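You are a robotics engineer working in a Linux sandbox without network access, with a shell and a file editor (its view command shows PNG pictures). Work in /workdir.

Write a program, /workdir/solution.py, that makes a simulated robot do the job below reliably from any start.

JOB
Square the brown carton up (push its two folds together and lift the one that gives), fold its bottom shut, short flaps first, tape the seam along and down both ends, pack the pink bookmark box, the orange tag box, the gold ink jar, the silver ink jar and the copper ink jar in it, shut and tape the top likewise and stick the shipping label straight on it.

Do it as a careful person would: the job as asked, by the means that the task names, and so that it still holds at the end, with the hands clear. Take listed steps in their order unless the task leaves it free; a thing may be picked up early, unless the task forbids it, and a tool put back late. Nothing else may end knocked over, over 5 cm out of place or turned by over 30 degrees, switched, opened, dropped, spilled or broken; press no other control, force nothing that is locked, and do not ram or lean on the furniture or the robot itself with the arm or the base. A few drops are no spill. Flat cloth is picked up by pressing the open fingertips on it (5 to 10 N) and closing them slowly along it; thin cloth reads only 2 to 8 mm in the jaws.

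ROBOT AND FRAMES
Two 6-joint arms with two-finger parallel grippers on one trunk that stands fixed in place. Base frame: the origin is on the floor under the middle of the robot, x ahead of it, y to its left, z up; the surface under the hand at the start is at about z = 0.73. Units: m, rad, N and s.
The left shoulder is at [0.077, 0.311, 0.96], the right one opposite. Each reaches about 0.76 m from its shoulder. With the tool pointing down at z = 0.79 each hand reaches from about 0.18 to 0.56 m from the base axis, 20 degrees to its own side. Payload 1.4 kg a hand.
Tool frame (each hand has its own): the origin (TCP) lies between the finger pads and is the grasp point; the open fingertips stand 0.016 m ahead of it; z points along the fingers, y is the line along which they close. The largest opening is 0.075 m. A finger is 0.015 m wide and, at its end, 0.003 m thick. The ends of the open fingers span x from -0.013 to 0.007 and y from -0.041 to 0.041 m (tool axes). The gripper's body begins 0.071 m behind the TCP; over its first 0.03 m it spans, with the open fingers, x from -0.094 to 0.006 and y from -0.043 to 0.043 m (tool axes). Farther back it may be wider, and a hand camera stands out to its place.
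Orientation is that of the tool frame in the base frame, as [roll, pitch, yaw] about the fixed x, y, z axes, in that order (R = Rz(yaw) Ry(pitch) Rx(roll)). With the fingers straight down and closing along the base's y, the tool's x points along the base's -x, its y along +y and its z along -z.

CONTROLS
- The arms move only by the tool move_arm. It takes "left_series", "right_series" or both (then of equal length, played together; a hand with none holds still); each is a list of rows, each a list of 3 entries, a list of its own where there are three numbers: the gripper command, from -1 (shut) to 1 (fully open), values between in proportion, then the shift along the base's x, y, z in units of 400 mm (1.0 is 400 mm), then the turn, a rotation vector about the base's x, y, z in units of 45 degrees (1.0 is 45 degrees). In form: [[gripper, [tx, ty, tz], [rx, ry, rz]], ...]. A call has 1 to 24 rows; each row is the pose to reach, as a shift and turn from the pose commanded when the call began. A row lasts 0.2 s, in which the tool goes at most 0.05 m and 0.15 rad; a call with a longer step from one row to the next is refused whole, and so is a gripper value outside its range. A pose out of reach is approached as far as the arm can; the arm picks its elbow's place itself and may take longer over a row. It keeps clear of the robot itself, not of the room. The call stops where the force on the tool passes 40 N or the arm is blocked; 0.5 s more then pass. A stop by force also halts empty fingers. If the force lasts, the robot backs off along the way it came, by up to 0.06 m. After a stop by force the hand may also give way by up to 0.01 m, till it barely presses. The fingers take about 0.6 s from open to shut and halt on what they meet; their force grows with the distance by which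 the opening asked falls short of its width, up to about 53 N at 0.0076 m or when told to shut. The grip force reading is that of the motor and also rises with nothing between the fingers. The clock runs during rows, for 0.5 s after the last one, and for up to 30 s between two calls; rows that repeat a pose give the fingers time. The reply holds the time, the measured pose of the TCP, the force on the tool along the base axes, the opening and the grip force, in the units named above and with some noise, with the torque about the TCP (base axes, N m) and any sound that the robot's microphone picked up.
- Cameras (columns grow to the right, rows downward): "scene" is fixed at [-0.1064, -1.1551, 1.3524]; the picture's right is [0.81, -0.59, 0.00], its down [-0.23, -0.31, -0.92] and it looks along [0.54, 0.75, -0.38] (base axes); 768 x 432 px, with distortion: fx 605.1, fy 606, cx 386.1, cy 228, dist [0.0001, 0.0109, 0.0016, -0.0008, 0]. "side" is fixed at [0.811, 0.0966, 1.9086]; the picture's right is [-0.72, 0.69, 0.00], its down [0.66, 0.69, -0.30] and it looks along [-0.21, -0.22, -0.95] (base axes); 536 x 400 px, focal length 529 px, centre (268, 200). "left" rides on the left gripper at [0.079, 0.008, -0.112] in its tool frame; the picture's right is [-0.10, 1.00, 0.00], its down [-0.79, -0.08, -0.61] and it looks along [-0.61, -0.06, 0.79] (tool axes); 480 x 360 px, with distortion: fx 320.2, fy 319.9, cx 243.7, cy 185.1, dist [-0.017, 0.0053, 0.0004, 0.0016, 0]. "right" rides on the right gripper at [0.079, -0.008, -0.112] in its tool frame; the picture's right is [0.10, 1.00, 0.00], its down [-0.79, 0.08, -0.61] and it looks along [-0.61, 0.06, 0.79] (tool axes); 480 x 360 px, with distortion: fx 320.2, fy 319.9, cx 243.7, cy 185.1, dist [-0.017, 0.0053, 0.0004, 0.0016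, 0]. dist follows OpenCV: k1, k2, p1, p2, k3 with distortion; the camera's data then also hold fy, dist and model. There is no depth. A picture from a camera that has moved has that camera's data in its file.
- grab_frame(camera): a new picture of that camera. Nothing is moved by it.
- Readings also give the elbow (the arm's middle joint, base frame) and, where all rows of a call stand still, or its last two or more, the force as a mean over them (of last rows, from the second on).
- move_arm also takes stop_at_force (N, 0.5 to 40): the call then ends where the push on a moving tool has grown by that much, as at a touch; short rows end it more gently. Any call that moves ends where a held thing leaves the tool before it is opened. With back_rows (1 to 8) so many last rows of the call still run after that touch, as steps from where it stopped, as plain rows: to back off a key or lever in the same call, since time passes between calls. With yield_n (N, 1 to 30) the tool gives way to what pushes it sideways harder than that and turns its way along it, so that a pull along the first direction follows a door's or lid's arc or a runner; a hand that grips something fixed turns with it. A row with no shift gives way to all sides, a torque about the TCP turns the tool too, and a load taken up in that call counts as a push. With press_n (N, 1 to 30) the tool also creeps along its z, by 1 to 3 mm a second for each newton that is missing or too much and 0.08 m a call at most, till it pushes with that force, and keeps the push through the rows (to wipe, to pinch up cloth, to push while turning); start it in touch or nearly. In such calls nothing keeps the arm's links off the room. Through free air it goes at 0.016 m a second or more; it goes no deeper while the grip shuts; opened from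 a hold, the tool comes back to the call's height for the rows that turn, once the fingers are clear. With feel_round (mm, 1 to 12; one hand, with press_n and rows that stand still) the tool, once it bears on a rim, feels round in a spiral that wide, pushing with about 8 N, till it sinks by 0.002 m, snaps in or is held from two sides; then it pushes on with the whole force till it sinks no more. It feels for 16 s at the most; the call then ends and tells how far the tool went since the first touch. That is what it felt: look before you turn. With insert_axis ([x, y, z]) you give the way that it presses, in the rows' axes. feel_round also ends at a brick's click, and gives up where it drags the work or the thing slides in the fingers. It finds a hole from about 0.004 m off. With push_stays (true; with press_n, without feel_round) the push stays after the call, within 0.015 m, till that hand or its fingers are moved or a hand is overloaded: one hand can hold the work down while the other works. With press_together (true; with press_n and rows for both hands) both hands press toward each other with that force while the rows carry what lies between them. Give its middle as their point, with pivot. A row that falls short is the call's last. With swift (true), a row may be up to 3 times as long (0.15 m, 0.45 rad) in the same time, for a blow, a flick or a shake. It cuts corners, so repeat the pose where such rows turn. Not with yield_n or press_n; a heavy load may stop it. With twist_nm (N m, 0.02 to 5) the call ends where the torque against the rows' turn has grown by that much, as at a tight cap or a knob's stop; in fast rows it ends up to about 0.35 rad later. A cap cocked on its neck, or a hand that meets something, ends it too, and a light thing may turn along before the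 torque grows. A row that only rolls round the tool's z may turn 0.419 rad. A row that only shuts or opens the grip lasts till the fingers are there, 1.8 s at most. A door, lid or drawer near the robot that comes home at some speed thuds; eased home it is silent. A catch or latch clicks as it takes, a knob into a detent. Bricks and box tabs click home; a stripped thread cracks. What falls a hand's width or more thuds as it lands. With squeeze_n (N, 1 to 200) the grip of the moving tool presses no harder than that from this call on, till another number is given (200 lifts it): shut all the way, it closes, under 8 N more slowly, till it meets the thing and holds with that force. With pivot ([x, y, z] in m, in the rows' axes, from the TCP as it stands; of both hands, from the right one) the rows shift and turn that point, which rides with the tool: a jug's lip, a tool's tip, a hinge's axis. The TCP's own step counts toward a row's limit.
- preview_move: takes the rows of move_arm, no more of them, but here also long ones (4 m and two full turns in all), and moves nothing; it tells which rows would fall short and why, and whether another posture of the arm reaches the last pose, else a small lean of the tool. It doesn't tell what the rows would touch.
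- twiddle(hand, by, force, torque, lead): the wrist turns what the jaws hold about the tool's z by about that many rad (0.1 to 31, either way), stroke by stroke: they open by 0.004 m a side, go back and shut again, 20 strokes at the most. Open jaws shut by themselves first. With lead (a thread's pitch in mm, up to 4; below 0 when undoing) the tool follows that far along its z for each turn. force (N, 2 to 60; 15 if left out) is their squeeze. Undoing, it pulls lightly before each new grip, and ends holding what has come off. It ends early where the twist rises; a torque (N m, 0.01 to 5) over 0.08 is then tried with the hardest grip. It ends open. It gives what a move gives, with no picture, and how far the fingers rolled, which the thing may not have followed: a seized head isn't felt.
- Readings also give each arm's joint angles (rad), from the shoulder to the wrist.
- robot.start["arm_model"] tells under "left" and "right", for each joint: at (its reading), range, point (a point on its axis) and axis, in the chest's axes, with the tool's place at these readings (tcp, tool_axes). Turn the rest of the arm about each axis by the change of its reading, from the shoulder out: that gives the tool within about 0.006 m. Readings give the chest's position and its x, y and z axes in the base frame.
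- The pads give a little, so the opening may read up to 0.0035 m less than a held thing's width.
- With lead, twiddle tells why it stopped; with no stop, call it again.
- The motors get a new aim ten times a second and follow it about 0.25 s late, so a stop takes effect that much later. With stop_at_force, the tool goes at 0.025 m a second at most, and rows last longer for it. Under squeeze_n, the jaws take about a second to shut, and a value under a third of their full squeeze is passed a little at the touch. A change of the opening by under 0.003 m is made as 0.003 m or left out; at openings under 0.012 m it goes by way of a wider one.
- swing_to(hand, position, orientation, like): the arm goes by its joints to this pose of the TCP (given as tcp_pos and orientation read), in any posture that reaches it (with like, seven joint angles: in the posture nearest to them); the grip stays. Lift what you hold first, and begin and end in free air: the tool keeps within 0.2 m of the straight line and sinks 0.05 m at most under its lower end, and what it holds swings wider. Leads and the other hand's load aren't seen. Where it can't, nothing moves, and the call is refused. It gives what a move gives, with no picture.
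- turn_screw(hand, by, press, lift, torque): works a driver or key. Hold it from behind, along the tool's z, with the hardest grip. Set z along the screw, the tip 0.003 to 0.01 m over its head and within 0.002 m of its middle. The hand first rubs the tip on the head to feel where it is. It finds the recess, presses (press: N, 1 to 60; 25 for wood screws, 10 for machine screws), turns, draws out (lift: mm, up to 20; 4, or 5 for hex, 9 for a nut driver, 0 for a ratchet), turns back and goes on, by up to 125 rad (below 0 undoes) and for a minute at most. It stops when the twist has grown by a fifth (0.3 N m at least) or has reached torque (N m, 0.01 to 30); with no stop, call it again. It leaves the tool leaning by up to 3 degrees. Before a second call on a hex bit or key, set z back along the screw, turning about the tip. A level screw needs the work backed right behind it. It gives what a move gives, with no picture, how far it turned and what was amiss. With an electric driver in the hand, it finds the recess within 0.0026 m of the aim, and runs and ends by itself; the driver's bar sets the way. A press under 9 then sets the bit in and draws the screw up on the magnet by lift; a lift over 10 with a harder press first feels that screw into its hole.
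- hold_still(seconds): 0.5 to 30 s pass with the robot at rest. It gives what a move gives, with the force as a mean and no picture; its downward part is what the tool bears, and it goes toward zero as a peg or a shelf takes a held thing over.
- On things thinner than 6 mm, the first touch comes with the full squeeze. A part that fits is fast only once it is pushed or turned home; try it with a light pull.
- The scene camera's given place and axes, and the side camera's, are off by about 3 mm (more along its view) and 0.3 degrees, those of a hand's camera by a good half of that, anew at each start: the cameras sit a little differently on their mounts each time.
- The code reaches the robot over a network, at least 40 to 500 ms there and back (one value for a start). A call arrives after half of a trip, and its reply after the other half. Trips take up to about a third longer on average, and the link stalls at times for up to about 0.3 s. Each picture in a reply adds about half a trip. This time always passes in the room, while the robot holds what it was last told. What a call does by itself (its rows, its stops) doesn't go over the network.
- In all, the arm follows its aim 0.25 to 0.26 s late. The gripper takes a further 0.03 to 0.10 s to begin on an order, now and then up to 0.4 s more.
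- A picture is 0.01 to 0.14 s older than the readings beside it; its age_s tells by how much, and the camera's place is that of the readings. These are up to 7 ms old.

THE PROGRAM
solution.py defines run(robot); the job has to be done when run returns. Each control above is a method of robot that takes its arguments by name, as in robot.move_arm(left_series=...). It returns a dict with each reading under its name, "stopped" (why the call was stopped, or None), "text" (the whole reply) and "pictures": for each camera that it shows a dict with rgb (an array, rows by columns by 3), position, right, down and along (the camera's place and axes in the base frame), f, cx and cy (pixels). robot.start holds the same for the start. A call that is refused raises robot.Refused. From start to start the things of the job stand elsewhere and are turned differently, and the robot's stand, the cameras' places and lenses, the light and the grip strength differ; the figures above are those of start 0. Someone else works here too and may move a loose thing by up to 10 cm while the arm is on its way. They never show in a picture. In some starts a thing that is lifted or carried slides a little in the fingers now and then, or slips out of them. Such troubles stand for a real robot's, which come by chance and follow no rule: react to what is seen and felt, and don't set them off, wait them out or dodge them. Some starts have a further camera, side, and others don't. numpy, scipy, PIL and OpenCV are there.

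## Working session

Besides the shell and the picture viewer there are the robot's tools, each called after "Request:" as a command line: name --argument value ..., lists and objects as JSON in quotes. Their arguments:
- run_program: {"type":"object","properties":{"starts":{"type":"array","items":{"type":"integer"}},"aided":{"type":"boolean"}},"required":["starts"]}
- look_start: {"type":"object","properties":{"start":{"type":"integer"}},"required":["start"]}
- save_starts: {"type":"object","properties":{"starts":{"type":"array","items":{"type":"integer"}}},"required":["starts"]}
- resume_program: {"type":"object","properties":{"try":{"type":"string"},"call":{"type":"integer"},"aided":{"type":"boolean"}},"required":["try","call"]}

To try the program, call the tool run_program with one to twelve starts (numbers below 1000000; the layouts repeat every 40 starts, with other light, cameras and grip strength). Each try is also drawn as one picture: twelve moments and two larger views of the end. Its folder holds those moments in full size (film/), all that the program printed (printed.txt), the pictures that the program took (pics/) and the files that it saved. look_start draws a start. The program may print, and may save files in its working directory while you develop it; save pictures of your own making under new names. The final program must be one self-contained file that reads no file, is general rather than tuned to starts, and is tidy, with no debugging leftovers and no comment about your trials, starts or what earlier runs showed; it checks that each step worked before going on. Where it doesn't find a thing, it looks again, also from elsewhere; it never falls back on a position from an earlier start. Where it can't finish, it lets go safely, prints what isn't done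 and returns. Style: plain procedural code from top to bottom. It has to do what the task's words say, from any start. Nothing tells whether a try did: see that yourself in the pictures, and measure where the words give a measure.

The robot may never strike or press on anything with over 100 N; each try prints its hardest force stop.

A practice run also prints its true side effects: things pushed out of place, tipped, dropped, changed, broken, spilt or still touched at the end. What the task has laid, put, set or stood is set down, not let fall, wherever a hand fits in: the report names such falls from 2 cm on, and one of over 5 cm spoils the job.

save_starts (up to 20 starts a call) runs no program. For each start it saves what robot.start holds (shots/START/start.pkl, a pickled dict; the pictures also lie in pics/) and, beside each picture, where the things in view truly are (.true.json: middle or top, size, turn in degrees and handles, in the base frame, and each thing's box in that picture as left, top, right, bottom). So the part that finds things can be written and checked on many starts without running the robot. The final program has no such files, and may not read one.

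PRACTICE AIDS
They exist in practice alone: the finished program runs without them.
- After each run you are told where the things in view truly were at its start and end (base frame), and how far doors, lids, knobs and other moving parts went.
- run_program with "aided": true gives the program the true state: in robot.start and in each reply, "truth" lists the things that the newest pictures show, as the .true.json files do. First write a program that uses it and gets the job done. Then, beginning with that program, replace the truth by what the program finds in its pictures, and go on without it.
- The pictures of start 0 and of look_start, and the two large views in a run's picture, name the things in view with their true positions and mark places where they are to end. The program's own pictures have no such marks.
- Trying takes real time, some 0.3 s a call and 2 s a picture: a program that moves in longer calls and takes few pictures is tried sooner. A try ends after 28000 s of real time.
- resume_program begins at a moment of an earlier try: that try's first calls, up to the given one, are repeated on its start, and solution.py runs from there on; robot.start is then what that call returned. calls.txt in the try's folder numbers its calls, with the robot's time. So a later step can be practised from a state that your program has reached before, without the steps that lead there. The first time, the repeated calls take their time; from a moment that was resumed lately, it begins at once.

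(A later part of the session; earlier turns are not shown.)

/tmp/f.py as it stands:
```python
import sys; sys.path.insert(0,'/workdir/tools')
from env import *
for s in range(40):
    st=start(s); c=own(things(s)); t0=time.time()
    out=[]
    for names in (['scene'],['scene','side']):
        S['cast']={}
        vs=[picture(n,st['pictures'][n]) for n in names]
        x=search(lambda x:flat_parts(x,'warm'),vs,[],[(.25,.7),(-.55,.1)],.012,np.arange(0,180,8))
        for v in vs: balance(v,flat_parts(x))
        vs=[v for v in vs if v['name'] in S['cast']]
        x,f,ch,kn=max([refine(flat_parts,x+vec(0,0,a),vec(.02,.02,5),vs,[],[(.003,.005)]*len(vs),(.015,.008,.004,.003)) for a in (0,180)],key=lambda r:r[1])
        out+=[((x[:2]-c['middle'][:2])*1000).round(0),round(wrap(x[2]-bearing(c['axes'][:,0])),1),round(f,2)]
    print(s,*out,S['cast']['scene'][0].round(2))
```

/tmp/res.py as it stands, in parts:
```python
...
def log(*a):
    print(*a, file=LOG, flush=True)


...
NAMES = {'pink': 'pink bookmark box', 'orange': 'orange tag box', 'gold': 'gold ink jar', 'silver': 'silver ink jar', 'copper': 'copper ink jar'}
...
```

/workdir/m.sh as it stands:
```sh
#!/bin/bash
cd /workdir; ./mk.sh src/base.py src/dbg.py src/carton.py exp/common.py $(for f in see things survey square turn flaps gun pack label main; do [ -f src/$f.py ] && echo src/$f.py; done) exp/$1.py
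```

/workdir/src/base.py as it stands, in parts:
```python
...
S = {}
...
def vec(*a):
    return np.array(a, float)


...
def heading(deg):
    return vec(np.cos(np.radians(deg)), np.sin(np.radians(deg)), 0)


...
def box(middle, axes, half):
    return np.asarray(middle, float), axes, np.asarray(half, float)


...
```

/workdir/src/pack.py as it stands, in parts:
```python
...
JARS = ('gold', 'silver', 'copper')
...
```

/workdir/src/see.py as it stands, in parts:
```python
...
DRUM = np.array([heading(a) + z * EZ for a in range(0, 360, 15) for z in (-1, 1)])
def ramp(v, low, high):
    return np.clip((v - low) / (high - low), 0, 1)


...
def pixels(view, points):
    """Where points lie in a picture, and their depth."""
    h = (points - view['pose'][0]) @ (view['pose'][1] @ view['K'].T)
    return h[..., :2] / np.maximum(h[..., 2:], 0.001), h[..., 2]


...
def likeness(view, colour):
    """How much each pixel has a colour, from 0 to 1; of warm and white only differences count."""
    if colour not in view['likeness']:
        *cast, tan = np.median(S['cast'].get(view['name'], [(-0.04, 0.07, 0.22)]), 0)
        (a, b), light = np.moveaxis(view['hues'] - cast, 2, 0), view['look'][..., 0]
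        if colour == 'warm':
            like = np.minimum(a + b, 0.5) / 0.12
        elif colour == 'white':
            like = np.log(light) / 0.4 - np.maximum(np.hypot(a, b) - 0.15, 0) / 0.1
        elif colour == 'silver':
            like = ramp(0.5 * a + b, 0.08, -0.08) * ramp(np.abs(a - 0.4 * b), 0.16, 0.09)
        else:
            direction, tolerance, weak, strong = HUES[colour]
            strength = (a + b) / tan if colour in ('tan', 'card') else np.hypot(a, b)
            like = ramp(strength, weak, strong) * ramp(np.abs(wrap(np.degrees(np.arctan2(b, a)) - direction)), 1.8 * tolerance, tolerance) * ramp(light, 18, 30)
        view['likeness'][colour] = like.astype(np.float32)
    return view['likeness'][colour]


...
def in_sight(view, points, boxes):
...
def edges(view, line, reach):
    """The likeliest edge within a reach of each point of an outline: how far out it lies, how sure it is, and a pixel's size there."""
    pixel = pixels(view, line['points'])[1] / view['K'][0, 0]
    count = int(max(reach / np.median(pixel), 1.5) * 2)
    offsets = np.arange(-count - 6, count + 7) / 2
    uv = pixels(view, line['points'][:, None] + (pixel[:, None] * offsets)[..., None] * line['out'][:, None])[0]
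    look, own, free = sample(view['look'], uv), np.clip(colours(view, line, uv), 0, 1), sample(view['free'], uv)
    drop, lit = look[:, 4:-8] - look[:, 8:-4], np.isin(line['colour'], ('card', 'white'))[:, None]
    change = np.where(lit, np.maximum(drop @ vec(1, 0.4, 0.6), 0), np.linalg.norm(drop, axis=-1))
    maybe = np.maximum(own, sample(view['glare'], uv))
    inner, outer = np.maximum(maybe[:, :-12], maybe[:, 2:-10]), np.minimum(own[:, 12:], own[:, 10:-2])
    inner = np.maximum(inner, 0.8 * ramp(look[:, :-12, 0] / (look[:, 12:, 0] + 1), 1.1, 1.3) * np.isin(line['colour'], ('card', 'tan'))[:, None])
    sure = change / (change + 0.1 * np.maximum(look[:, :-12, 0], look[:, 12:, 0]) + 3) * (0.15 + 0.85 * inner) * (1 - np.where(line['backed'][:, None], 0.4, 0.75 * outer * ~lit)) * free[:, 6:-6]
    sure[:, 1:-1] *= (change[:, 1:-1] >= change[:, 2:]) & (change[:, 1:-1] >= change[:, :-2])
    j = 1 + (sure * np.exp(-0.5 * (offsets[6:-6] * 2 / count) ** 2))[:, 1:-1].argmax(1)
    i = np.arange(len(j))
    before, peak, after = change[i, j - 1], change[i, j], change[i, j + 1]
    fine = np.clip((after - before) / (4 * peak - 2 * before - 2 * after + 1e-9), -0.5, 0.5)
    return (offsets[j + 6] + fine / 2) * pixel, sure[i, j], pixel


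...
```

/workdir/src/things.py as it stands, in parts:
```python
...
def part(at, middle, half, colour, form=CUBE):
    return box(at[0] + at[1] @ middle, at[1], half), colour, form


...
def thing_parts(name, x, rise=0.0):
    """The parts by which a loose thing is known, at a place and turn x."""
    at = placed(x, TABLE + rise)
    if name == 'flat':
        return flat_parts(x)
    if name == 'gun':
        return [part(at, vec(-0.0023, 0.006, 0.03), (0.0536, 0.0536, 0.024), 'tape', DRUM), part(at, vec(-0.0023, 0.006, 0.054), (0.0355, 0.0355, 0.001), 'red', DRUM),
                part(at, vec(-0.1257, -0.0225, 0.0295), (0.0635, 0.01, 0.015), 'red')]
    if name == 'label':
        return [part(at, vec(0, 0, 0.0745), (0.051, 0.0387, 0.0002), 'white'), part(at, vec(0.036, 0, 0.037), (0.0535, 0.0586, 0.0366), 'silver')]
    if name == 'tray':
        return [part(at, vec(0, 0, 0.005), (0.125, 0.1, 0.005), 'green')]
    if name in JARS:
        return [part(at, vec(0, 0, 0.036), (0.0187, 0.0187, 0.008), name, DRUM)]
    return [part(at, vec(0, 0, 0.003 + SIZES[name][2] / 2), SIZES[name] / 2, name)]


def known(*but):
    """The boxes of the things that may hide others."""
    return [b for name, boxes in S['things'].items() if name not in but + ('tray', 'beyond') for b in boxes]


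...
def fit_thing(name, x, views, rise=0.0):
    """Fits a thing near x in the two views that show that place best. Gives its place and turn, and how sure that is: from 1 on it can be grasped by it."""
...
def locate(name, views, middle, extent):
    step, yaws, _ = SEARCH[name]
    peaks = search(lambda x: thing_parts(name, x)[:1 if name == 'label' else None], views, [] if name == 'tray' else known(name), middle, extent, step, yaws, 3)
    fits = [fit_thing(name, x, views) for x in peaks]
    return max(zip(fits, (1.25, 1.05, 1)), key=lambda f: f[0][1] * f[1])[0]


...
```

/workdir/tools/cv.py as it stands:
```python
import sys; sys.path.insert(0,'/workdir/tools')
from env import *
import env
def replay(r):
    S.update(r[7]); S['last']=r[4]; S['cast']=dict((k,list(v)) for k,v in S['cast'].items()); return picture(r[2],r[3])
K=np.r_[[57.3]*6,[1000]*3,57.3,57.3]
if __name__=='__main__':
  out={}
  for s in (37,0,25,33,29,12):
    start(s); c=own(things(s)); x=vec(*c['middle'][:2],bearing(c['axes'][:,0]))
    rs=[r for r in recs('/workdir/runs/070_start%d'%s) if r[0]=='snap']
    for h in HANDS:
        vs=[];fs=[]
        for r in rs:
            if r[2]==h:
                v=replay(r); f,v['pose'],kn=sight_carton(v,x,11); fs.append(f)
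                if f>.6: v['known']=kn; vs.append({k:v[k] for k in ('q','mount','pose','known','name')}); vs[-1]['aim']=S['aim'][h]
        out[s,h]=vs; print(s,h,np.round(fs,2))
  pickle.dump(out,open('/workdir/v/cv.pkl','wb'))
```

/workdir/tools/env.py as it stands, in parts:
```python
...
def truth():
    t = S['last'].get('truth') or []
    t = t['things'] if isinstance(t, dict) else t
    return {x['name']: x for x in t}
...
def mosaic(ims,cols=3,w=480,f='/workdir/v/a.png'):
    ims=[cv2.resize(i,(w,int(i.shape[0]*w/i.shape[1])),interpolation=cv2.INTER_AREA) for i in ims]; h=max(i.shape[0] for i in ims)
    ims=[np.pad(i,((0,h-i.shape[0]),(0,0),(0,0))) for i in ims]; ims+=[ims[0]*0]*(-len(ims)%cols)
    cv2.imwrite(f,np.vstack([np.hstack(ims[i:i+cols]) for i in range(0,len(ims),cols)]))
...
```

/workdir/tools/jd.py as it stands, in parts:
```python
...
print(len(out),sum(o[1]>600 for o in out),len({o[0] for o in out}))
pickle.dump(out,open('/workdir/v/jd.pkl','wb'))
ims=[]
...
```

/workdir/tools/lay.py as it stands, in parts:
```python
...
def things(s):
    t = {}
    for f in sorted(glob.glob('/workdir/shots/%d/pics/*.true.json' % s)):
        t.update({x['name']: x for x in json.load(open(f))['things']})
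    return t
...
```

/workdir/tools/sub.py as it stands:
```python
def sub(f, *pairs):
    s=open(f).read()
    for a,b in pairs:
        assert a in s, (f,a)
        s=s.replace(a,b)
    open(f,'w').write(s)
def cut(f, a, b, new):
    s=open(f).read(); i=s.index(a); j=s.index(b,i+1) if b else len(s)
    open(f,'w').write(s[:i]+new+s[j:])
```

```bash
cd /workdir && ./m.sh full >/dev/null; cat tools/env.py | head -40; cat > tools/je.py <<'E'
"""evaluates the jar finder on collected hand views"""
from cv import *
import sys, os
name=sys.argv[1]; exec(os.environ.get('PATCH',''))
D=pickle.load(open('/workdir/v/jd.pkl','rb'))
rng=np.random.default_rng(0); rows=[]
for i,(d,w,r) in enumerate(D):
    S.update(r[7]); S['last']=dict(r[4]); T=truth()
    if NAMES[name] not in T or T[NAMES[name]]['centre'][2]>.757: continue
    v=replay(r); t=vec(*T[NAMES[name]]['centre'][:2],0); S['things']=dict(S['things']); S['things'].pop(name,None)
    if 'tray' not in S['things']: continue
    P=vec(*t[:2],.774)+0.018*np.array([heading(a) for a in range(0,360,30)])
    if in_sight(v,P,known(name)).mean()<.9: continue
    x,s=fit_thing(name,t+np.r_[rng.normal(0,.003,2),0],[v])
    y,s2=locate(name,[v],t+np.r_[rng.normal(0,.02,2),0],(.12,.12))
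    # a false find: with the jar's place barred
    S['things']['bar']=[box(vec(*t[:2],.76),np.eye(3),[.025,.025,.03])]
    z,s3=locate(name,[v],t,(.2,.2))
    rows.append((i,w,s,1000*np.linalg.norm((x-t)[:2]),s2,1000*np.linalg.norm((y-t)[:2]),s3,1000*np.linalg.norm((z-t)[:2]),1000*np.linalg.norm((y-x)[:2])))
R=np.array(rows)
print('n',len(R),'fit>=1: %d  median s %.2f, q10 %.2f, err med %.1f max %.1f'%((R[:,2]>=1).sum(),np.median(R[:,2]),np.quantile(R[:,2],.1),np.median(R[:,3]),R[:,3].max()))
print('locate right %d (sure %d), wrong & sure %d; false finds sure %d max %.2f'%((R[:,8]<4).sum(),((R[:,8]<4)&(R[:,4]>=1)).sum(),((R[:,8]>=4)&(R[:,4]>=1)).sum(),((R[:,6]>=1)&(R[:,7]>25)).sum(),R[R[:,7]>25,6].max()))
if os.environ.get('V'):
  for q in R:
    if q[2]<1.2 or q[8]>4 or q[4]<1 or q[6]>=.995: print(D[int(q[0])][0],np.round(q,2))
E
cd tools; time V=1 python3 je.py silver
```

```text
exec(open('/workdir/tools/t.py').read())
for f in ('carton', 'see', 'things', 'survey', 'turn', 'flaps', 'gun', 'pack', 'label'):
    try: exec(open('/workdir/src/%s.py' % f).read())
    except FileNotFoundError: pass
exec(open('/workdir/exp/common.py').read())
log = print
S['fault']={h:np.zeros(11) for h in HANDS}; S['grip']={h:-1 for h in HANDS}; S['held']={h:np.zeros((0,4)) for h in HANDS}; S['things']={}
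def scene(dx, dy):
    S['things'] = {}; things37()
    for k in S['things']: S['things'][k] = [(m + vec(dx, dy if k != 'board' else dy, 0), a, h) for m, a, h in S['things'][k]]
def truth():
    t = S['last'].get('truth') or []
    t = t['things'] if isinstance(t, dict) else t
    return {x['name']: x for x in t}
from lay import things
import time
def start(s):
    st=pickle.load(open('/workdir/shots/%d/start.pkl'%s,'rb'))
    class R: pass
    R.start=st; S.clear(); begin(R); return st
def draw(view, parts, others=(), reach=0.004, rgb=None, scale=1):
    L=view['look']; g=L[...,0]+(L[...,2]/2-L[...,1]/3)/3; im=np.dstack([g-L[...,2]/2,g,g+L[...,1]/3])-10
    im=(255*(np.clip(im,0,255)/255)**.8).astype(np.uint8); im[view['free']==0]//=2
    im=cv2.resize(im,None,fx=scale,fy=scale,interpolation=cv2.INTER_CUBIC)
    if len(parts):
        line=contour(view,parts,others,0.007)
        if len(line['points'])>3:
            miss,sure,pixel=edges(view,line,reach)
            for uv,s,m,p,b in zip(pixels(view,line['points'])[0],sure,miss,pixel,line['backed']):
                cv2.circle(im,tuple(((uv+.5)*scale*16-8).astype(int).tolist()),20,((0,255,0) if not b else (255,255,0)) if s>.25 and abs(m)<2*p+.001 else ((0,0,255) if not b else (255,0,255)),-1,16,4)
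    return im
def mosaic(ims,cols=3,w=480,f='/workdir/v/a.png'):
    ims=[cv2.resize(i,(w,int(i.shape[0]*w/i.shape[1])),interpolation=cv2.INTER_AREA) for i in ims]; h=max(i.shape[0] for i in ims)
    ims=[np.pad(i,((0,h-i.shape[0]),(0,0),(0,0))) for i in ims]; ims+=[ims[0]*0]*(-len(ims)%cols)
    cv2.imwrite(f,np.vstack([np.hstack(ims[i:i+cols]) for i in range(0,len(ims),cols)]))
def quiet(*a): pass
def own(t):
    global log
    S.pop('own',None); keep=S.get('last'); S['last']={'truth':list(t.values())}; l=log; log=quiet; c=truth_carton(t); log=l; S['last']=keep; return c
  fit silver [0.648 0.097 0.   ] found 0.65 doubt 2.4 [('left', 849)] 
  fit silver [ 0.651  0.093 -0.   ] found 0.56 doubt 2.4 [('left', 820)] 
  fit silver [0.637 0.102 0.   ] found 0.33 doubt 3.2 [('left', 430)] 
  fit silver [0.698 0.041 0.   ] found 0.33 doubt 3.2 [('left', 651)] 
  fit silver [0.518 0.123 0.   ] found 0.07 doubt 4.3 [('left', 446)] 
  fit silver [ 0.674  0.263 -0.   ] found 0.24 doubt 3.9 [('left', 206)] 
  fit silver [0.675 0.241 0.   ] found 0.32 doubt 3.2 [('left', 861)] 
  fit silver [0.539 0.158 0.   ] found 0.47 doubt 2.3 [('left', 923)] 
  fit silver [0.539 0.158 0.   ] found 0.47 doubt 2.3 [('left', 919)] 
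  fit silver [ 0.58  0.1  -0.  ] found 0.06 doubt 3.9 [('left', 458)] 
  fit silver [0.539 0.158 0.   ] found 0.49 doubt 2.3 [('left', 1041)] 
  fit silver [0.577 0.097 0.   ] found 0.00 doubt 10.3 [('left', 478)] 
  fit silver [ 0.405  0.027 -0.   ] found 0.21 doubt 5.1 [('left', 244)] 
  fit silver [ 0.378  0.016 -0.   ] found 0.00 doubt 8.5 [('left', 0)] 
  fit silver [ 0.461  0.109 -0.   ] found 0.31 doubt 2.4 [('left', 927)] 
  fit silver [0.453 0.12  0.   ] found 0.49 doubt 2.3 [('left', 941)] 
  fit silver [ 0.431 -0.001  0.   ] found 0.17 doubt 5.8 [('left', 175)] 
  fit silver [ 0.474  0.124 -0.   ] found 0.07 doubt 2.8 [('left', 929)] 
  fit silver [ 0.571 -0.017  0.   ] found 0.00 doubt 20.0 [('left', 22)] 
  fit silver [ 0.298 -0.011 -0.   ] found 0.00 doubt 8.2 [('left', 70)] 
  fit silver [ 0.455 -0.052  0.   ] found 0.05 doubt 16.3 [('left', 0)] 
  fit silver [ 0.45  0.11 -0.  ] found 0.11 doubt 3.4 [('left', 900)] 
  fit silver [ 0.466  0.115 -0.   ] found 0.29 doubt 2.3 [('left', 824)] 
  fit silver [ 0.466  0.114 -0.   ] found 0.27 doubt 2.3 [('left', 756)] 
  fit silver [ 0.452  0.133 -0.   ] found 0.13 doubt 2.9 [('left', 1000)] 
  fit silver [ 0.517  0.241 -0.   ] found 0.26 doubt 4.0 [('left', 447)] 
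  fit silver [0.551 0.264 0.   ] found 0.00 doubt 8.3 [('left', 90)] 
  fit silver [ 0.52   0.256 -0.   ] found 0.16 doubt 5.0 [('left', 315)] 
  fit silver [0.561 0.104 0.   ] found 0.51 doubt 3.5 [('right', 393)] 
  fit silver [0.561 0.104 0.   ] found 0.51 doubt 3.5 [('right', 364)] 
  fit silver [0.573 0.13  0.   ] found 0.27 doubt 3.6 [('right', 270)] 
  fit silver [0.574 0.095 0.   ] found 0.07 doubt 9.9 [('right', 306)] 
  fit silver [0.592 0.103 0.   ] found 0.00 doubt 20.0 [('right', 155)] 
  fit silver [ 0.357 -0.097  0.   ] found 0.00 doubt 20.0 [('right', 0)] 
  fit silver [ 0.357 -0.082  0.   ] found 0.00 doubt 20.0 [('right', 0)] 
  fit silver [ 0.554  0.104 -0.   ] found 0.22 doubt 2.8 [('left', 857)] 
  fit silver [ 0.566  0.094 -0.   ] found 0.31 doubt 2.3 [('left', 771)] 
  fit silver [ 0.547  0.116 -0.   ] found 0.09 doubt 2.9 [('left', 965)] 
  fit silver [ 0.567  0.112 -0.   ] found 0.07 doubt 3.0 [('left', 798)] 
  fit silver [ 0.732 -0.055 -0.   ] found 0.13 doubt 11.7 [('left', 99)] 
  fit silver [ 0.744 -0.053 -0.   ] found 0.17 doubt 17.5 [('left', 89)] 
  fit silver [ 0.728 -0.065  0.   ] found 0.26 doubt 6.5 [('left', 88)] 
  fit silver [0.555 0.104 0.   ] found 0.11 doubt 3.4 [('left', 870)] 
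  fit silver [ 0.61   0.093 -0.   ] found 0.24 doubt 3.6 [('left', 507)] 
  fit silver [ 0.633  0.091 -0.   ] found 0.16 doubt 7.1 [('left', 358)] 
  fit silver [0.571 0.091 0.   ] found 0.07 doubt 3.7 [('left', 772)] 
  fit silver [ 0.604  0.097 -0.   ] found 0.05 doubt 6.1 [('left', 481)] 
  fit silver [ 0.639  0.091 -0.   ] found 0.26 doubt 7.8 [('left', 358)] 
  fit silver [ 0.717 -0.027  0.   ] found 0.00 doubt 20.0 [('left', 0)] 
  fit silver [ 0.563  0.104 -0.   ] found 0.73 doubt 2.6 [('left', 751)] 
  fit silver [ 0.563  0.104 -0.   ] found 0.73 doubt 2.6 [('left', 766)] 
  fit silver [0.633 0.055 0.   ] found 0.00 doubt 14.9 [('left', 433)] 
  fit silver [0.637 0.039 0.   ] found 0.00 doubt 20.0 [('left', 246)] 
  fit silver [0.638 0.053 0.   ] found 0.00 doubt 19.8 [('left', 345)] 
  fit silver [0.637 0.038 0.   ] found 0.00 doubt 20.0 [('left', 163)] 
  fit silver [ 0.629  0.253 -0.   ] found 0.22 doubt 4.5 [('left', 234)] 
  fit silver [ 0.324 -0.018  0.   ] found 0.40 doubt 2.4 [('right', 1060)] 
  fit silver [ 0.324 -0.018 -0.   ] found 0.40 doubt 2.4 [('right', 1007)] 
  fit silver [ 0.318 -0.012  0.   ] found 0.13 doubt 2.8 [('right', 1117)] 
  fit silver [0.453 0.006 0.   ] found 0.31 doubt 4.8 [('right', 295)] 
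  fit silver [ 0.496  0.012 -0.   ] found 0.31 doubt 5.4 [('right', 177)] 
  fit silver [ 0.504 -0.011 -0.   ] found 0.23 doubt 6.2 [('right', 174)] 
  fit silver [ 0.458 -0.001  0.   ] found 0.13 doubt 5.4 [('right', 245)] 
  fit silver [ 0.552  0.092 -0.   ] found 0.56 doubt 2.2 [('left', 1065)] 
  fit silver [ 0.552  0.092 -0.   ] found 0.56 doubt 2.2 [('left', 941)] 
  fit silver [ 0.557  0.079 -0.   ] found 0.40 doubt 2.3 [('left', 823)] 
  fit silver [ 0.622  0.042 -0.   ] found 0.12 doubt 3.6 [('left', 254)] 
  fit silver [ 0.421  0.006 -0.   ] found 0.34 doubt 3.7 [('left', 324)] 
  fit silver [ 0.617  0.057 -0.   ] found 0.21 doubt 3.7 [('left', 255)] 
  fit silver [ 0.399 -0.     0.   ] found 0.05 doubt 12.0 [('left', 91)] 
  fit silver [0.543 0.099 0.   ] found 0.33 doubt 2.1 [('left', 1003)] 
  fit silver [0.563 0.082 0.   ] found 0.29 doubt 2.3 [('left', 839)] 
  fit silver [0.622 0.01  0.   ] found 0.40 doubt 3.6 [('left', 340)] 
  fit silver [0.542 0.099 0.   ] found 0.36 doubt 2.1 [('left', 1097)] 
  fit silver [0.675 0.25  0.   ] found 0.04 doubt 13.5 [('left', 70)] 
  fit silver [0.645 0.241 0.   ] found 0.14 doubt 4.9 [('left', 270)] 
  fit silver [ 0.598  0.086 -0.   ] found 0.00 doubt 12.6 [('left', 514)] 
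  fit silver [ 0.548  0.09  -0.   ] found 0.13 doubt 2.9 [('left', 899)] 
  fit silver [0.554 0.061 0.   ] found 0.11 doubt 4.3 [('left', 918)] 
  fit silver [ 0.568  0.094 -0.   ] found 0.07 doubt 3.2 [('left', 810)] 
  fit silver [ 0.539  0.09  -0.   ] found 0.30 doubt 2.7 [('left', 1092)] 
  fit silver [ 0.722 -0.087 -0.   ] found 0.52 doubt 7.0 [('left', 94)] 
  fit silver [ 0.739 -0.098 -0.   ] found 0.34 doubt 7.1 [('left', 75)] 
  fit silver [ 0.709 -0.08  -0.   ] found 0.32 doubt 7.5 [('left', 106)] 
  fit silver [ 0.554  0.091 -0.   ] found 0.80 doubt 2.3 [('left', 934)] 
  fit silver [ 0.554  0.091 -0.   ] found 0.80 doubt 2.3 [('left', 934)] 
  fit silver [ 0.554  0.091 -0.   ] found 0.80 doubt 2.3 [('left', 961)] 
  fit silver [0.517 0.061 0.   ] found 0.23 doubt 5.4 [('left', 235)] 
  fit silver [ 0.519  0.061 -0.   ] found 0.00 doubt 13.5 [('left', 235)] 
  fit silver [ 0.354 -0.104  0.   ] found 0.00 doubt 20.0 [('left', 0)] 
  fit silver [ 0.354 -0.089  0.   ] found 0.00 doubt 20.0 [('left', 0)] 
  fit silver [0.553 0.092 0.   ] found 0.56 doubt 2.5 [('left', 946)] 
  fit silver [0.554 0.092 0.   ] found 0.56 doubt 2.5 [('left', 793)] 
  fit silver [0.553 0.092 0.   ] found 0.56 doubt 2.5 [('left', 986)] 
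  fit silver [ 0.545  0.116 -0.   ] found 0.16 doubt 5.7 [('left', 1044)] 
  fit silver [ 0.695 -0.103  0.   ] found 0.21 doubt 13.5 [('left', 82)] 
  fit silver [ 0.709 -0.093  0.   ] found 0.17 doubt 14.2 [('left', 77)] 
  fit silver [ 0.734 -0.099  0.   ] found 0.00 doubt 20.0 [('left', 55)] 
  fit silver [ 0.332 -0.037 -0.   ] found 0.27 doubt 2.7 [('right', 1044)] 
  fit silver [ 0.33  -0.037 -0.   ] found 0.27 doubt 2.6 [('right', 1057)] 
  fit silver [ 0.341 -0.036 -0.   ] found 0.42 doubt 2.5 [('right', 954)] 
  fit silver [ 0.329 -0.078  0.   ] found 0.07 doubt 3.4 [('right', 1263)] 
  fit silver [ 0.533  0.161 -0.   ] found 0.42 doubt 6.8 [('right', 63)] 
  fit silver [ 0.411 -0.059  0.   ] found 0.31 doubt 4.3 [('right', 263)] 
  fit silver [ 0.318 -0.079 -0.   ] found 0.08 doubt 5.0 [('right', 1353)] 
  fit silver [0.502 0.113 0.   ] found 0.47 doubt 2.9 [('right', 734)] 
  fit silver [0.502 0.113 0.   ] found 0.47 doubt 2.9 [('right', 541)] 
  fit silver [0.512 0.132 0.   ] found 0.36 doubt 2.8 [('right', 455)] 
  fit silver [ 0.517  0.115 -0.   ] found 0.10 doubt 4.0 [('right', 402)] 
  fit silver [ 0.553  0.22  -0.   ] found 0.24 doubt 4.6 [('right', 156)] 
  fit silver [ 0.542  0.236 -0.   ] found 0.20 doubt 5.4 [('right', 137)] 
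  fit silver [0.508 0.14  0.   ] found 0.00 doubt 20.0 [('right', 429)] 
  fit silver [ 0.5    0.107 -0.   ] found 0.29 doubt 2.5 [('left', 839)] 
  fit silver [ 0.549  0.246 -0.   ] found 0.11 doubt 4.7 [('left', 395)] 
  fit silver [0.48  0.116 0.   ] found 0.22 doubt 3.3 [('left', 1105)] 
  fit silver [ 0.577  0.256 -0.   ] found 0.17 doubt 5.3 [('left', 152)] 
  fit silver [0.543 0.231 0.   ] found 0.03 doubt 4.3 [('left', 454)] 
  fit silver [0.565 0.242 0.   ] found 0.04 doubt 4.4 [('left', 384)] 
  fit silver [ 0.576  0.257 -0.   ] found 0.13 doubt 5.4 [('left', 145)] 
  fit silver [0.497 0.097 0.   ] found 0.02 doubt 3.7 [('left', 839)] 
  fit silver [0.51  0.101 0.   ] found 0.07 doubt 3.4 [('left', 750)] 
  fit silver [ 0.593  0.169 -0.   ] found 0.31 doubt 7.5 [('left', 0)] 
  fit silver [0.55  0.089 0.   ] found 0.16 doubt 3.8 [('left', 461)] 
  fit silver [0.6  0.17 0.  ] found 0.31 doubt 7.4 [('left', 0)] 
  fit silver [0.544 0.091 0.   ] found 0.00 doubt 12.6 [('left', 491)] 
  fit silver [0.533 0.234 0.   ] found 0.12 doubt 5.1 [('left', 411)] 
  fit silver [0.553 0.139 0.   ] found 0.13 doubt 3.0 [('left', 786)] 
  fit silver [ 0.542  0.145 -0.   ] found 0.51 doubt 2.2 [('left', 949)] 
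  fit silver [ 0.565  0.118 -0.   ] found 0.22 doubt 2.9 [('left', 675)] 
  fit silver [0.553 0.139 0.   ] found 0.16 doubt 3.0 [('left', 762)] 
  fit silver [ 0.613  0.14  -0.   ] found 0.25 doubt 17.2 [('left', 121)] 
  fit silver [0.751 0.124 0.   ] found 0.00 doubt 20.0 [('left', 67)] 
  fit silver [0.511 0.274 0.   ] found 0.11 doubt 4.2 [('left', 632)] 
  fit silver [ 0.556  0.136 -0.   ] found 0.20 doubt 2.9 [('left', 1086)] 
  fit silver [0.558 0.136 0.   ] found 0.24 doubt 2.6 [('left', 988)] 
  fit silver [0.544 0.139 0.   ] found 0.44 doubt 2.1 [('left', 1226)] 
  fit silver [0.569 0.137 0.   ] found 0.33 doubt 2.6 [('left', 841)] 
  fit silver [ 0.617  0.125 -0.   ] found 0.24 doubt 9.1 [('left', 574)] 
  fit silver [ 0.512  0.031 -0.   ] found 0.19 doubt 5.0 [('left', 232)] 
  fit silver [ 0.356 -0.061  0.   ] found 0.00 doubt 20.0 [('left', 0)] 
  fit silver [ 0.34  -0.018  0.   ] found 0.62 doubt 2.6 [('right', 921)] 
  fit silver [ 0.34  -0.018  0.   ] found 0.62 doubt 2.6 [('right', 902)] 
  fit silver [ 0.318 -0.079  0.   ] found 0.00 doubt 6.0 [('right', 1246)] 
  fit silver [ 0.303 -0.076  0.   ] found 0.00 doubt 6.4 [('right', 908)] 
  fit silver [ 0.319 -0.079  0.   ] found 0.00 doubt 5.9 [('right', 1205)] 
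  fit silver [0.502 0.055 0.   ] found 0.18 doubt 8.1 [('right', 160)] 
  fit silver [0.523 0.062 0.   ] found 0.44 doubt 5.2 [('right', 140)] 
  fit silver [ 0.446  0.036 -0.   ] found 0.71 doubt 2.7 [('left', 720)] 
  fit silver [ 0.446  0.036 -0.   ] found 0.73 doubt 2.7 [('left', 714)] 
  fit silver [ 0.445  0.037 -0.   ] found 0.49 doubt 2.8 [('left', 743)] 
  fit silver [ 0.452  0.033 -0.   ] found 0.60 doubt 2.6 [('left', 683)] 
  fit silver [ 0.396 -0.068  0.   ] found 0.24 doubt 4.0 [('left', 619)] 
  fit silver [ 0.386 -0.068  0.   ] found 0.22 doubt 3.7 [('left', 629)] 
  fit silver [ 0.503 -0.156 -0.   ] found 0.22 doubt 6.2 [('left', 231)] 
  fit silver [ 0.447  0.037 -0.   ] found 0.76 doubt 2.6 [('left', 737)] 
  fit silver [ 0.451  0.033 -0.   ] found 0.60 doubt 2.6 [('left', 727)] 
  fit silver [ 0.443  0.038 -0.   ] found 0.46 doubt 2.9 [('left', 668)] 
  fit silver [0.498 0.044 0.   ] found 0.25 doubt 4.2 [('left', 162)] 
  fit silver [ 0.438 -0.069  0.   ] found 0.20 doubt 3.4 [('left', 590)] 
  fit silver [ 0.497  0.04  -0.   ] found 0.00 doubt 15.3 [('left', 162)] 
  fit silver [ 0.37  -0.067  0.   ] found 0.16 doubt 3.9 [('left', 647)] 
  fit silver [ 0.543  0.202 -0.   ] found 0.51 doubt 2.1 [('left', 1128)] 
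  fit silver [ 0.543  0.202 -0.   ] found 0.51 doubt 2.1 [('left', 1140)] 
  fit silver [0.591 0.223 0.   ] found 0.26 doubt 3.0 [('left', 363)] 
  fit silver [0.538 0.208 0.   ] found 0.20 doubt 2.3 [('left', 1354)] 
  fit silver [0.591 0.234 0.   ] found 0.29 doubt 3.2 [('left', 369)] 
  fit silver [0.591 0.236 0.   ] found 0.36 doubt 3.3 [('left', 128)] 
  fit silver [0.592 0.231 0.   ] found 0.21 doubt 4.1 [('left', 463)] 
  fit silver [ 0.542  0.203 -0.   ] found 0.29 doubt 2.5 [('left', 800)] 
  fit silver [ 0.533  0.21  -0.   ] found 0.42 doubt 2.1 [('left', 988)] 
  fit silver [ 0.543  0.203 -0.   ] found 0.31 doubt 2.5 [('left', 775)] 
  fit silver [ 0.512  0.183 -0.   ] found 0.27 doubt 2.6 [('left', 692)] 
  fit silver [ 0.511  0.183 -0.   ] found 0.19 doubt 3.1 [('left', 702)] 
  fit silver [ 0.619  0.36  -0.   ] found 0.17 doubt 4.9 [('left', 331)] 
  fit silver [ 0.603  0.385 -0.   ] found 0.11 doubt 4.3 [('left', 374)] 
  fit silver [ 0.548  0.201 -0.   ] found 0.44 doubt 2.2 [('left', 1034)] 
  fit silver [ 0.534  0.203 -0.   ] found 0.49 doubt 2.0 [('left', 1204)] 
  fit silver [ 0.548  0.201 -0.   ] found 0.42 doubt 2.2 [('left', 1028)] 
  fit silver [0.539 0.101 0.   ] found 0.03 doubt 4.8 [('left', 717)] 
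  fit silver [ 0.529  0.097 -0.   ] found 0.13 doubt 4.3 [('left', 707)] 
  fit silver [ 0.522  0.098 -0.   ] found 0.17 doubt 3.5 [('left', 821)] 
  fit silver [0.583 0.27  0.   ] found 0.16 doubt 3.1 [('left', 667)] 
  fit silver [ 0.327 -0.02   0.   ] found 0.58 doubt 2.4 [('right', 1023)] 
  fit silver [ 0.327 -0.02   0.   ] found 0.58 doubt 2.4 [('right', 1019)] 
  fit silver [ 0.298  0.067 -0.   ] found 0.27 doubt 3.4 [('right', 764)] 
  fit silver [ 0.331 -0.09   0.   ] found 0.19 doubt 3.1 [('right', 1124)] 
  fit silver [ 0.298  0.071 -0.   ] found 0.28 doubt 4.2 [('right', 748)] 
  fit silver [ 0.491  0.104 -0.   ] found 0.32 doubt 6.4 [('right', 35)] 
  fit silver [ 0.331 -0.09  -0.   ] found 0.21 doubt 3.0 [('right', 1124)] 
n 27 fit>=1: 17  median s 1.48, q10 0.41, err med 5.7 max 11.8
locate right 12 (sure 12), wrong & sure 11; false finds sure 2 max 1.15
/081_start71 [ 12.   865.13   2.17   7.59   1.85  12.76   1.08 138.49   5.92]
095_start123 [ 32.   929.85   1.04   6.66   1.63   7.29   0.04 164.94  13.49]
095_start123 [ 33.   826.05   0.37   7.35   0.96  10.56   0.86 141.58  17.68]
095_start141 [ 37.   808.53   0.74   3.42   1.04  12.81   0.54 239.57  15.85]
095_start141 [ 38.   862.06   0.37   2.41   0.81  54.47   0.45  82.86  56.82]
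098_start200 [  43.   1047.27    1.85    5.62    1.85    5.73    1.15  160.71    0.18]
098_start200 [ 44.   922.73   1.11  11.77   1.33 110.02   0.37 171.3  119.39]
098_start200 [ 45.   872.3    0.44   8.37   1.    16.37   0.57 248.25   9.15]
098_start200 [  48.   1052.45    0.89    2.87    1.41   12.65    0.92   84.58    9.79]
098_start204 [ 56.   825.76   0.96   3.08   0.74  21.54   0.33 170.55  22.3 ]
098_start204 [ 57.   831.87   0.07   7.87   0.53 114.29   0.53 121.27 119.31]
098_start209 [ 66.   789.92   0.44   2.74   1.7   15.21   0.35 142.49  12.81]
098_start209 [  67.   1042.34    0.67    2.89    1.48   11.87    0.51  116.35   11.76]
098_start211 [ 72.   740.32   2.52   5.81   2.     5.78   0.67 109.36   5.68]
098_start214 [ 79.   785.35   0.96   7.16   1.41  18.98   0.62  41.39  11.92]
098_start214 [  80.   1031.61    1.48    1.3     1.63   15.39    0.56  105.8    14.17]
real	0m3.413s
user	0m3.568s
sys	0m0.184s
```

```bash
cd /workdir/tools && sed -i 's/^name=sys.argv\[1\];/env.log=log=quiet; env.__dict__["log"]=quiet\nname=sys.argv[1];/' je.py && cat > jm.py <<'E'
from cv import *
import sys
D=pickle.load(open('/workdir/v/jd.pkl','rb')); name=sys.argv[1]; ims=[]
for i,(d,w,r) in enumerate(D):
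    S.update(r[7]); S['last']=dict(r[4]); T=truth()
    if NAMES[name] not in T or T[NAMES[name]]['centre'][2]>.757: continue
    v=replay(r); t=T[NAMES[name]]
    P=vec(*t['centre'][:2],.774)+0.018*np.array([heading(a) for a in range(0,360,30)])
    if in_sight(v,P,known(name)).mean()<.9: continue
    uv,z=pixels(v,vec(*t['centre'][:2],.765)[None]); h=int(.045/z[0]*320)
    im=cv2.getRectSubPix(r[3]['rgb'][...,::-1].copy(),(2*h,2*h),tuple(uv[0].tolist())); im=cv2.resize(im,(160,160),interpolation=cv2.INTER_CUBIC)
    cv2.putText(im,'%d %s'%(i,d[-3:]),(2,12),0,.4,(0,255,255)); ims.append(im)
print(len(ims), t)
mosaic(ims[:48],8,160)
E
python3 jm.py silver
```

```text
74 {'name': 'silver ink jar', 'centre': [0.332, -0.018, 0.75], 'size': [0.039, 0.039, 0.04], 'yaw': -177.0, 'tilt': 0, 'foot_top_z': [0.73, 0.77]}
```

View /workdir/v/a.png

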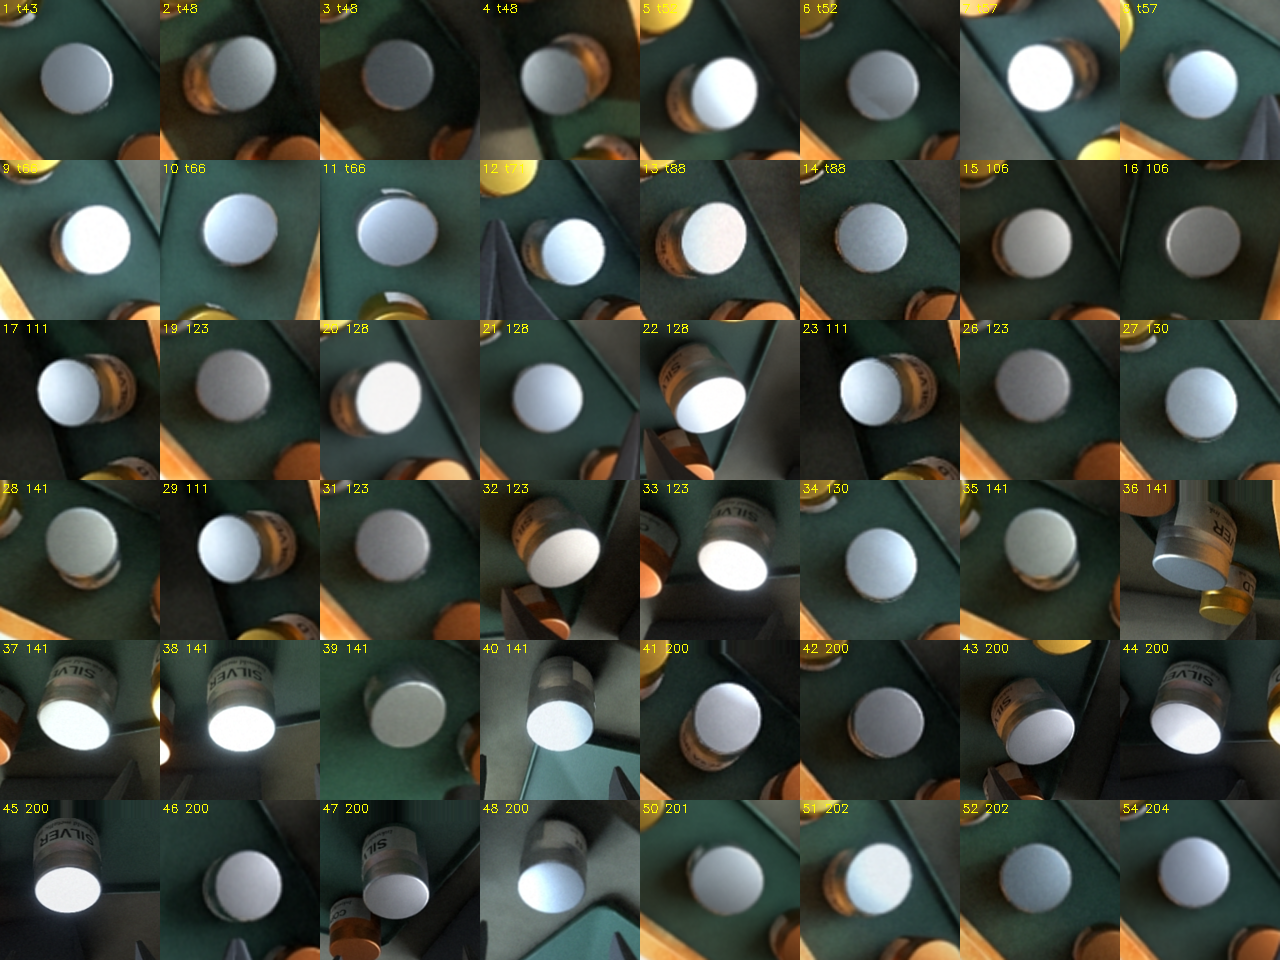

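```bash
cd /workdir && python3 - <<'E'
exec(open('tools/sub.py').read())
sub('src/see.py',("""        elif colour == 'silver':
            like = ramp(0.5 * a + b, 0.08, -0.08) * ramp(np.abs(a - 0.4 * b), 0.16, 0.09)
""","""        elif colour == 'grey':
            like = ramp(0.5 * a + b, 0.08, -0.08) * ramp(np.abs(a - 0.4 * b), 0.16, 0.09)
        elif colour == 'silver':
            like = ramp(0.5 * a + b, PA[0], PA[1]) * ramp(np.abs(a - 0.4 * b), PA[2], PA[3]) * ramp(np.log(light) - cv2.blur(np.log(light), (PA[6], PA[6])), PA[4], PA[5])
"""),("np.isin(line['colour'], ('card', 'white'))","np.isin(line['colour'], ('card', 'white', 'silver'))"))
sub('src/things.py',("(0.0535, 0.0586, 0.0366), 'silver')","(0.0535, 0.0586, 0.0366), 'grey')"),
("""    if name in JARS:
        return [part(at, vec(0, 0, 0.036)""","""    if name == 'silver':
        return [part(at, vec(0, 0, 0.0425), (0.0187, 0.0187, 0.0005), name, DRUM)]
    if name in JARS:
        return [part(at, vec(0, 0, 0.036)"""))
E
cd tools; python3 - <<'E'
s=open('je.py').read()
s=s.replace("    if 'tray' not in S['things']: continue\n","    S['things'].setdefault('tray',[box([5,5,5],np.eye(3),[.1,.1,.1])])\n")
s=s.replace("name=sys.argv[1]; exec(os.environ.get('PATCH',''))","name=sys.argv[1]; env.PA=eval(os.environ.get('PA','(.2,.08,.22,.12,0,.4,121)')); exec(os.environ.get('PATCH',''),env.__dict__)")
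open('je.py','w').write(s)
E
V=1 python3 je.py silver; python3 je.py gold; python3 je.py copper
```

```text
n 74 fit>=1: 74  median s 2.63, q10 2.46, err med 4.3 max 11.5
locate right 74 (sure 74), wrong & sure 0; false finds sure 47 max 1.84
/080_start43 [   1.   1021.62    2.63    1.08    2.63    1.12    1.61  160.11    0.05]
/080_start52 [  5.   780.45   2.63   7.34   2.63   7.45   1.33 164.95   0.14]
/080_start52 [   6.   1029.77    2.61    3.27    2.61    3.36    1.58  154.42    0.09]
/080_start57 [  7.   748.53   2.63   2.75   2.63   2.9    1.75 167.22   0.15]
/080_start57 [  8.   971.56   2.63   1.8    2.63   1.77   1.49 156.66   0.03]
/081_start66 [  9.   983.37   2.63   7.46   2.63   7.54   1.67 157.04   0.08]
/081_start66 [ 10.   984.03   2.63   5.82   2.63   5.89   1.05 240.66   0.07]
/081_start66 [ 11.   972.27   2.63   6.54   2.63   6.73   1.58 126.55   0.19]
/081_start71 [ 12.   865.13   2.57   8.45   2.57   8.62   1.46 161.33   0.18]
/081_start88 [ 13.   760.11   2.63   5.8    2.63   6.08   1.47 165.02   0.32]
/081_start88 [  14.   1019.99    2.61    4.7     2.61    4.71    1.58  161.89    0.01]
082_start106 [ 15.   989.31   2.63   3.74   2.63   3.8    1.51 159.67   0.06]
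082_start106 [ 16.   989.67   2.63   0.97   2.63   1.01   1.67 123.17   0.04]
082_start111 [ 17.   623.63   2.54   5.2    2.54   5.35   1.4  168.63   0.15]
082_start128 [ 20.   750.95   2.63   8.46   2.63   8.83   1.67 172.18   0.38]
082_start128 [  21.   1024.69    2.61    7.09    2.61    7.11    1.75  162.09    0.02]
089_start111 [ 23.   614.12   2.63   5.03   2.63   5.21   1.84 167.68   0.24]
089_start141 [ 28.   955.37   2.63   8.55   2.63   8.67   1.84 154.58   0.12]
095_start111 [ 29.   618.28   2.63   6.76   2.54   6.96   1.14 170.09   0.21]
095_start123 [ 32.   929.85   2.63   4.22   2.63   4.27   1.45  84.67   0.07]
095_start123 [ 33.   826.05   2.63   7.69   2.63   7.75   1.43  84.4    0.06]
095_start141 [ 35.   956.51   2.54   7.98   2.54   8.01   1.32 190.71   0.05]
095_start141 [ 39.   698.43   2.63   6.25   2.63   6.31   1.16 244.66   0.06]
098_start200 [ 41.   823.94   2.63   2.69   2.63   2.67   1.58 163.34   0.08]
098_start200 [  43.   1047.27    2.46    7.62    2.46    7.72    1.53   97.49    0.12]
098_start200 [ 45.   872.3    2.63   8.4    2.63   8.42   1.04  81.24   0.03]
098_start200 [ 47.   893.57   2.63   6.87   2.63   7.04   1.02  85.8    0.16]
098_start201 [  50.   1052.44    2.63    3.31    2.63    3.45    1.32  221.55    0.15]
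098_start202 [  52.   1018.59    2.63    2.41    2.63    2.41    1.23  209.58    0.03]
098_start204 [  54.   1028.54    2.61    4.67    2.61    4.76    1.84  157.18    0.09]
098_start205 [ 58.   992.44   2.46   2.7    2.46   2.74   1.4  164.     0.07]
098_start206 [ 59.   322.51   2.37   6.48   2.37   6.47   1.49 175.48   0.14]
098_start206 [ 60.   711.66   2.63   3.11   2.63   3.12   1.36 162.05   0.03]
098_start206 [  61.   1033.82    2.63    3.82    2.63    3.85    1.67  140.81    0.03]
098_start207 [ 62.   820.49   2.63   3.36   2.63   3.42   1.75 167.15   0.08]
098_start207 [  63.   1024.74    2.63    4.22    2.63    4.32    1.32  198.37    0.1 ]
098_start209 [  65.   1002.77    2.28    2.09    2.28    2.13    1.4   163.63    0.05]
098_start209 [ 68.   894.6    2.63   2.7    2.63   2.68   1.14  54.83   0.03]
098_start211 [ 69.   644.87   2.63   4.9    2.63   5.02   1.75 172.49   0.12]
098_start211 [ 70.   912.04   2.63   5.88   2.63   5.95   1.58 166.18   0.12]
098_start211 [ 71.   722.09   2.63   5.47   2.63   5.63   1.23 110.09   0.21]
098_start211 [ 72.   740.32   2.63   5.46   2.63   5.49   1.14 103.57   0.06]
098_start212 [ 73.   777.96   2.63   8.45   2.63   8.51   1.33 169.63   0.08]
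098_start212 [  74.   1028.1     2.61    3.66    2.61    3.69    1.58  157.77    0.06]
098_start213 [ 75.   992.59   2.63   2.88   2.63   2.84   1.4  162.02   0.07]
098_start214 [ 76.   738.4    2.55   3.22   2.55   3.31   1.58 166.86   0.09]
098_start214 [  77.   1032.59    2.63    2.97    2.63    3.04    1.58  158.56    0.07]
n 40 fit>=1: 40  median s 2.29, q10 2.10, err med 4.3 max 8.6
locate right 40 (sure 40), wrong & sure 0; false finds sure 10 max 1.59
n 47 fit>=1: 44  median s 2.10, q10 1.69, err med 5.8 max 9.7
locate right 43 (sure 41), wrong & sure 4; false finds sure 28 max 1.90
```

```bash
cd /workdir/tools && python3 jm.py copper >/dev/null && cp ../v/a.png ../v/b.png && python3 jm.py gold >/dev/null && python3 -c "
import cv2,numpy as np
a=cv2.imread('../v/a.png');b=cv2.imread('../v/b.png');im=np.vstack([a,b]);cv2.imwrite('../v/a.png',cv2.resize(im,None,fx=.65,fy=.65,interpolation=cv2.INTER_AREA))"
```

```text
(no output)
```

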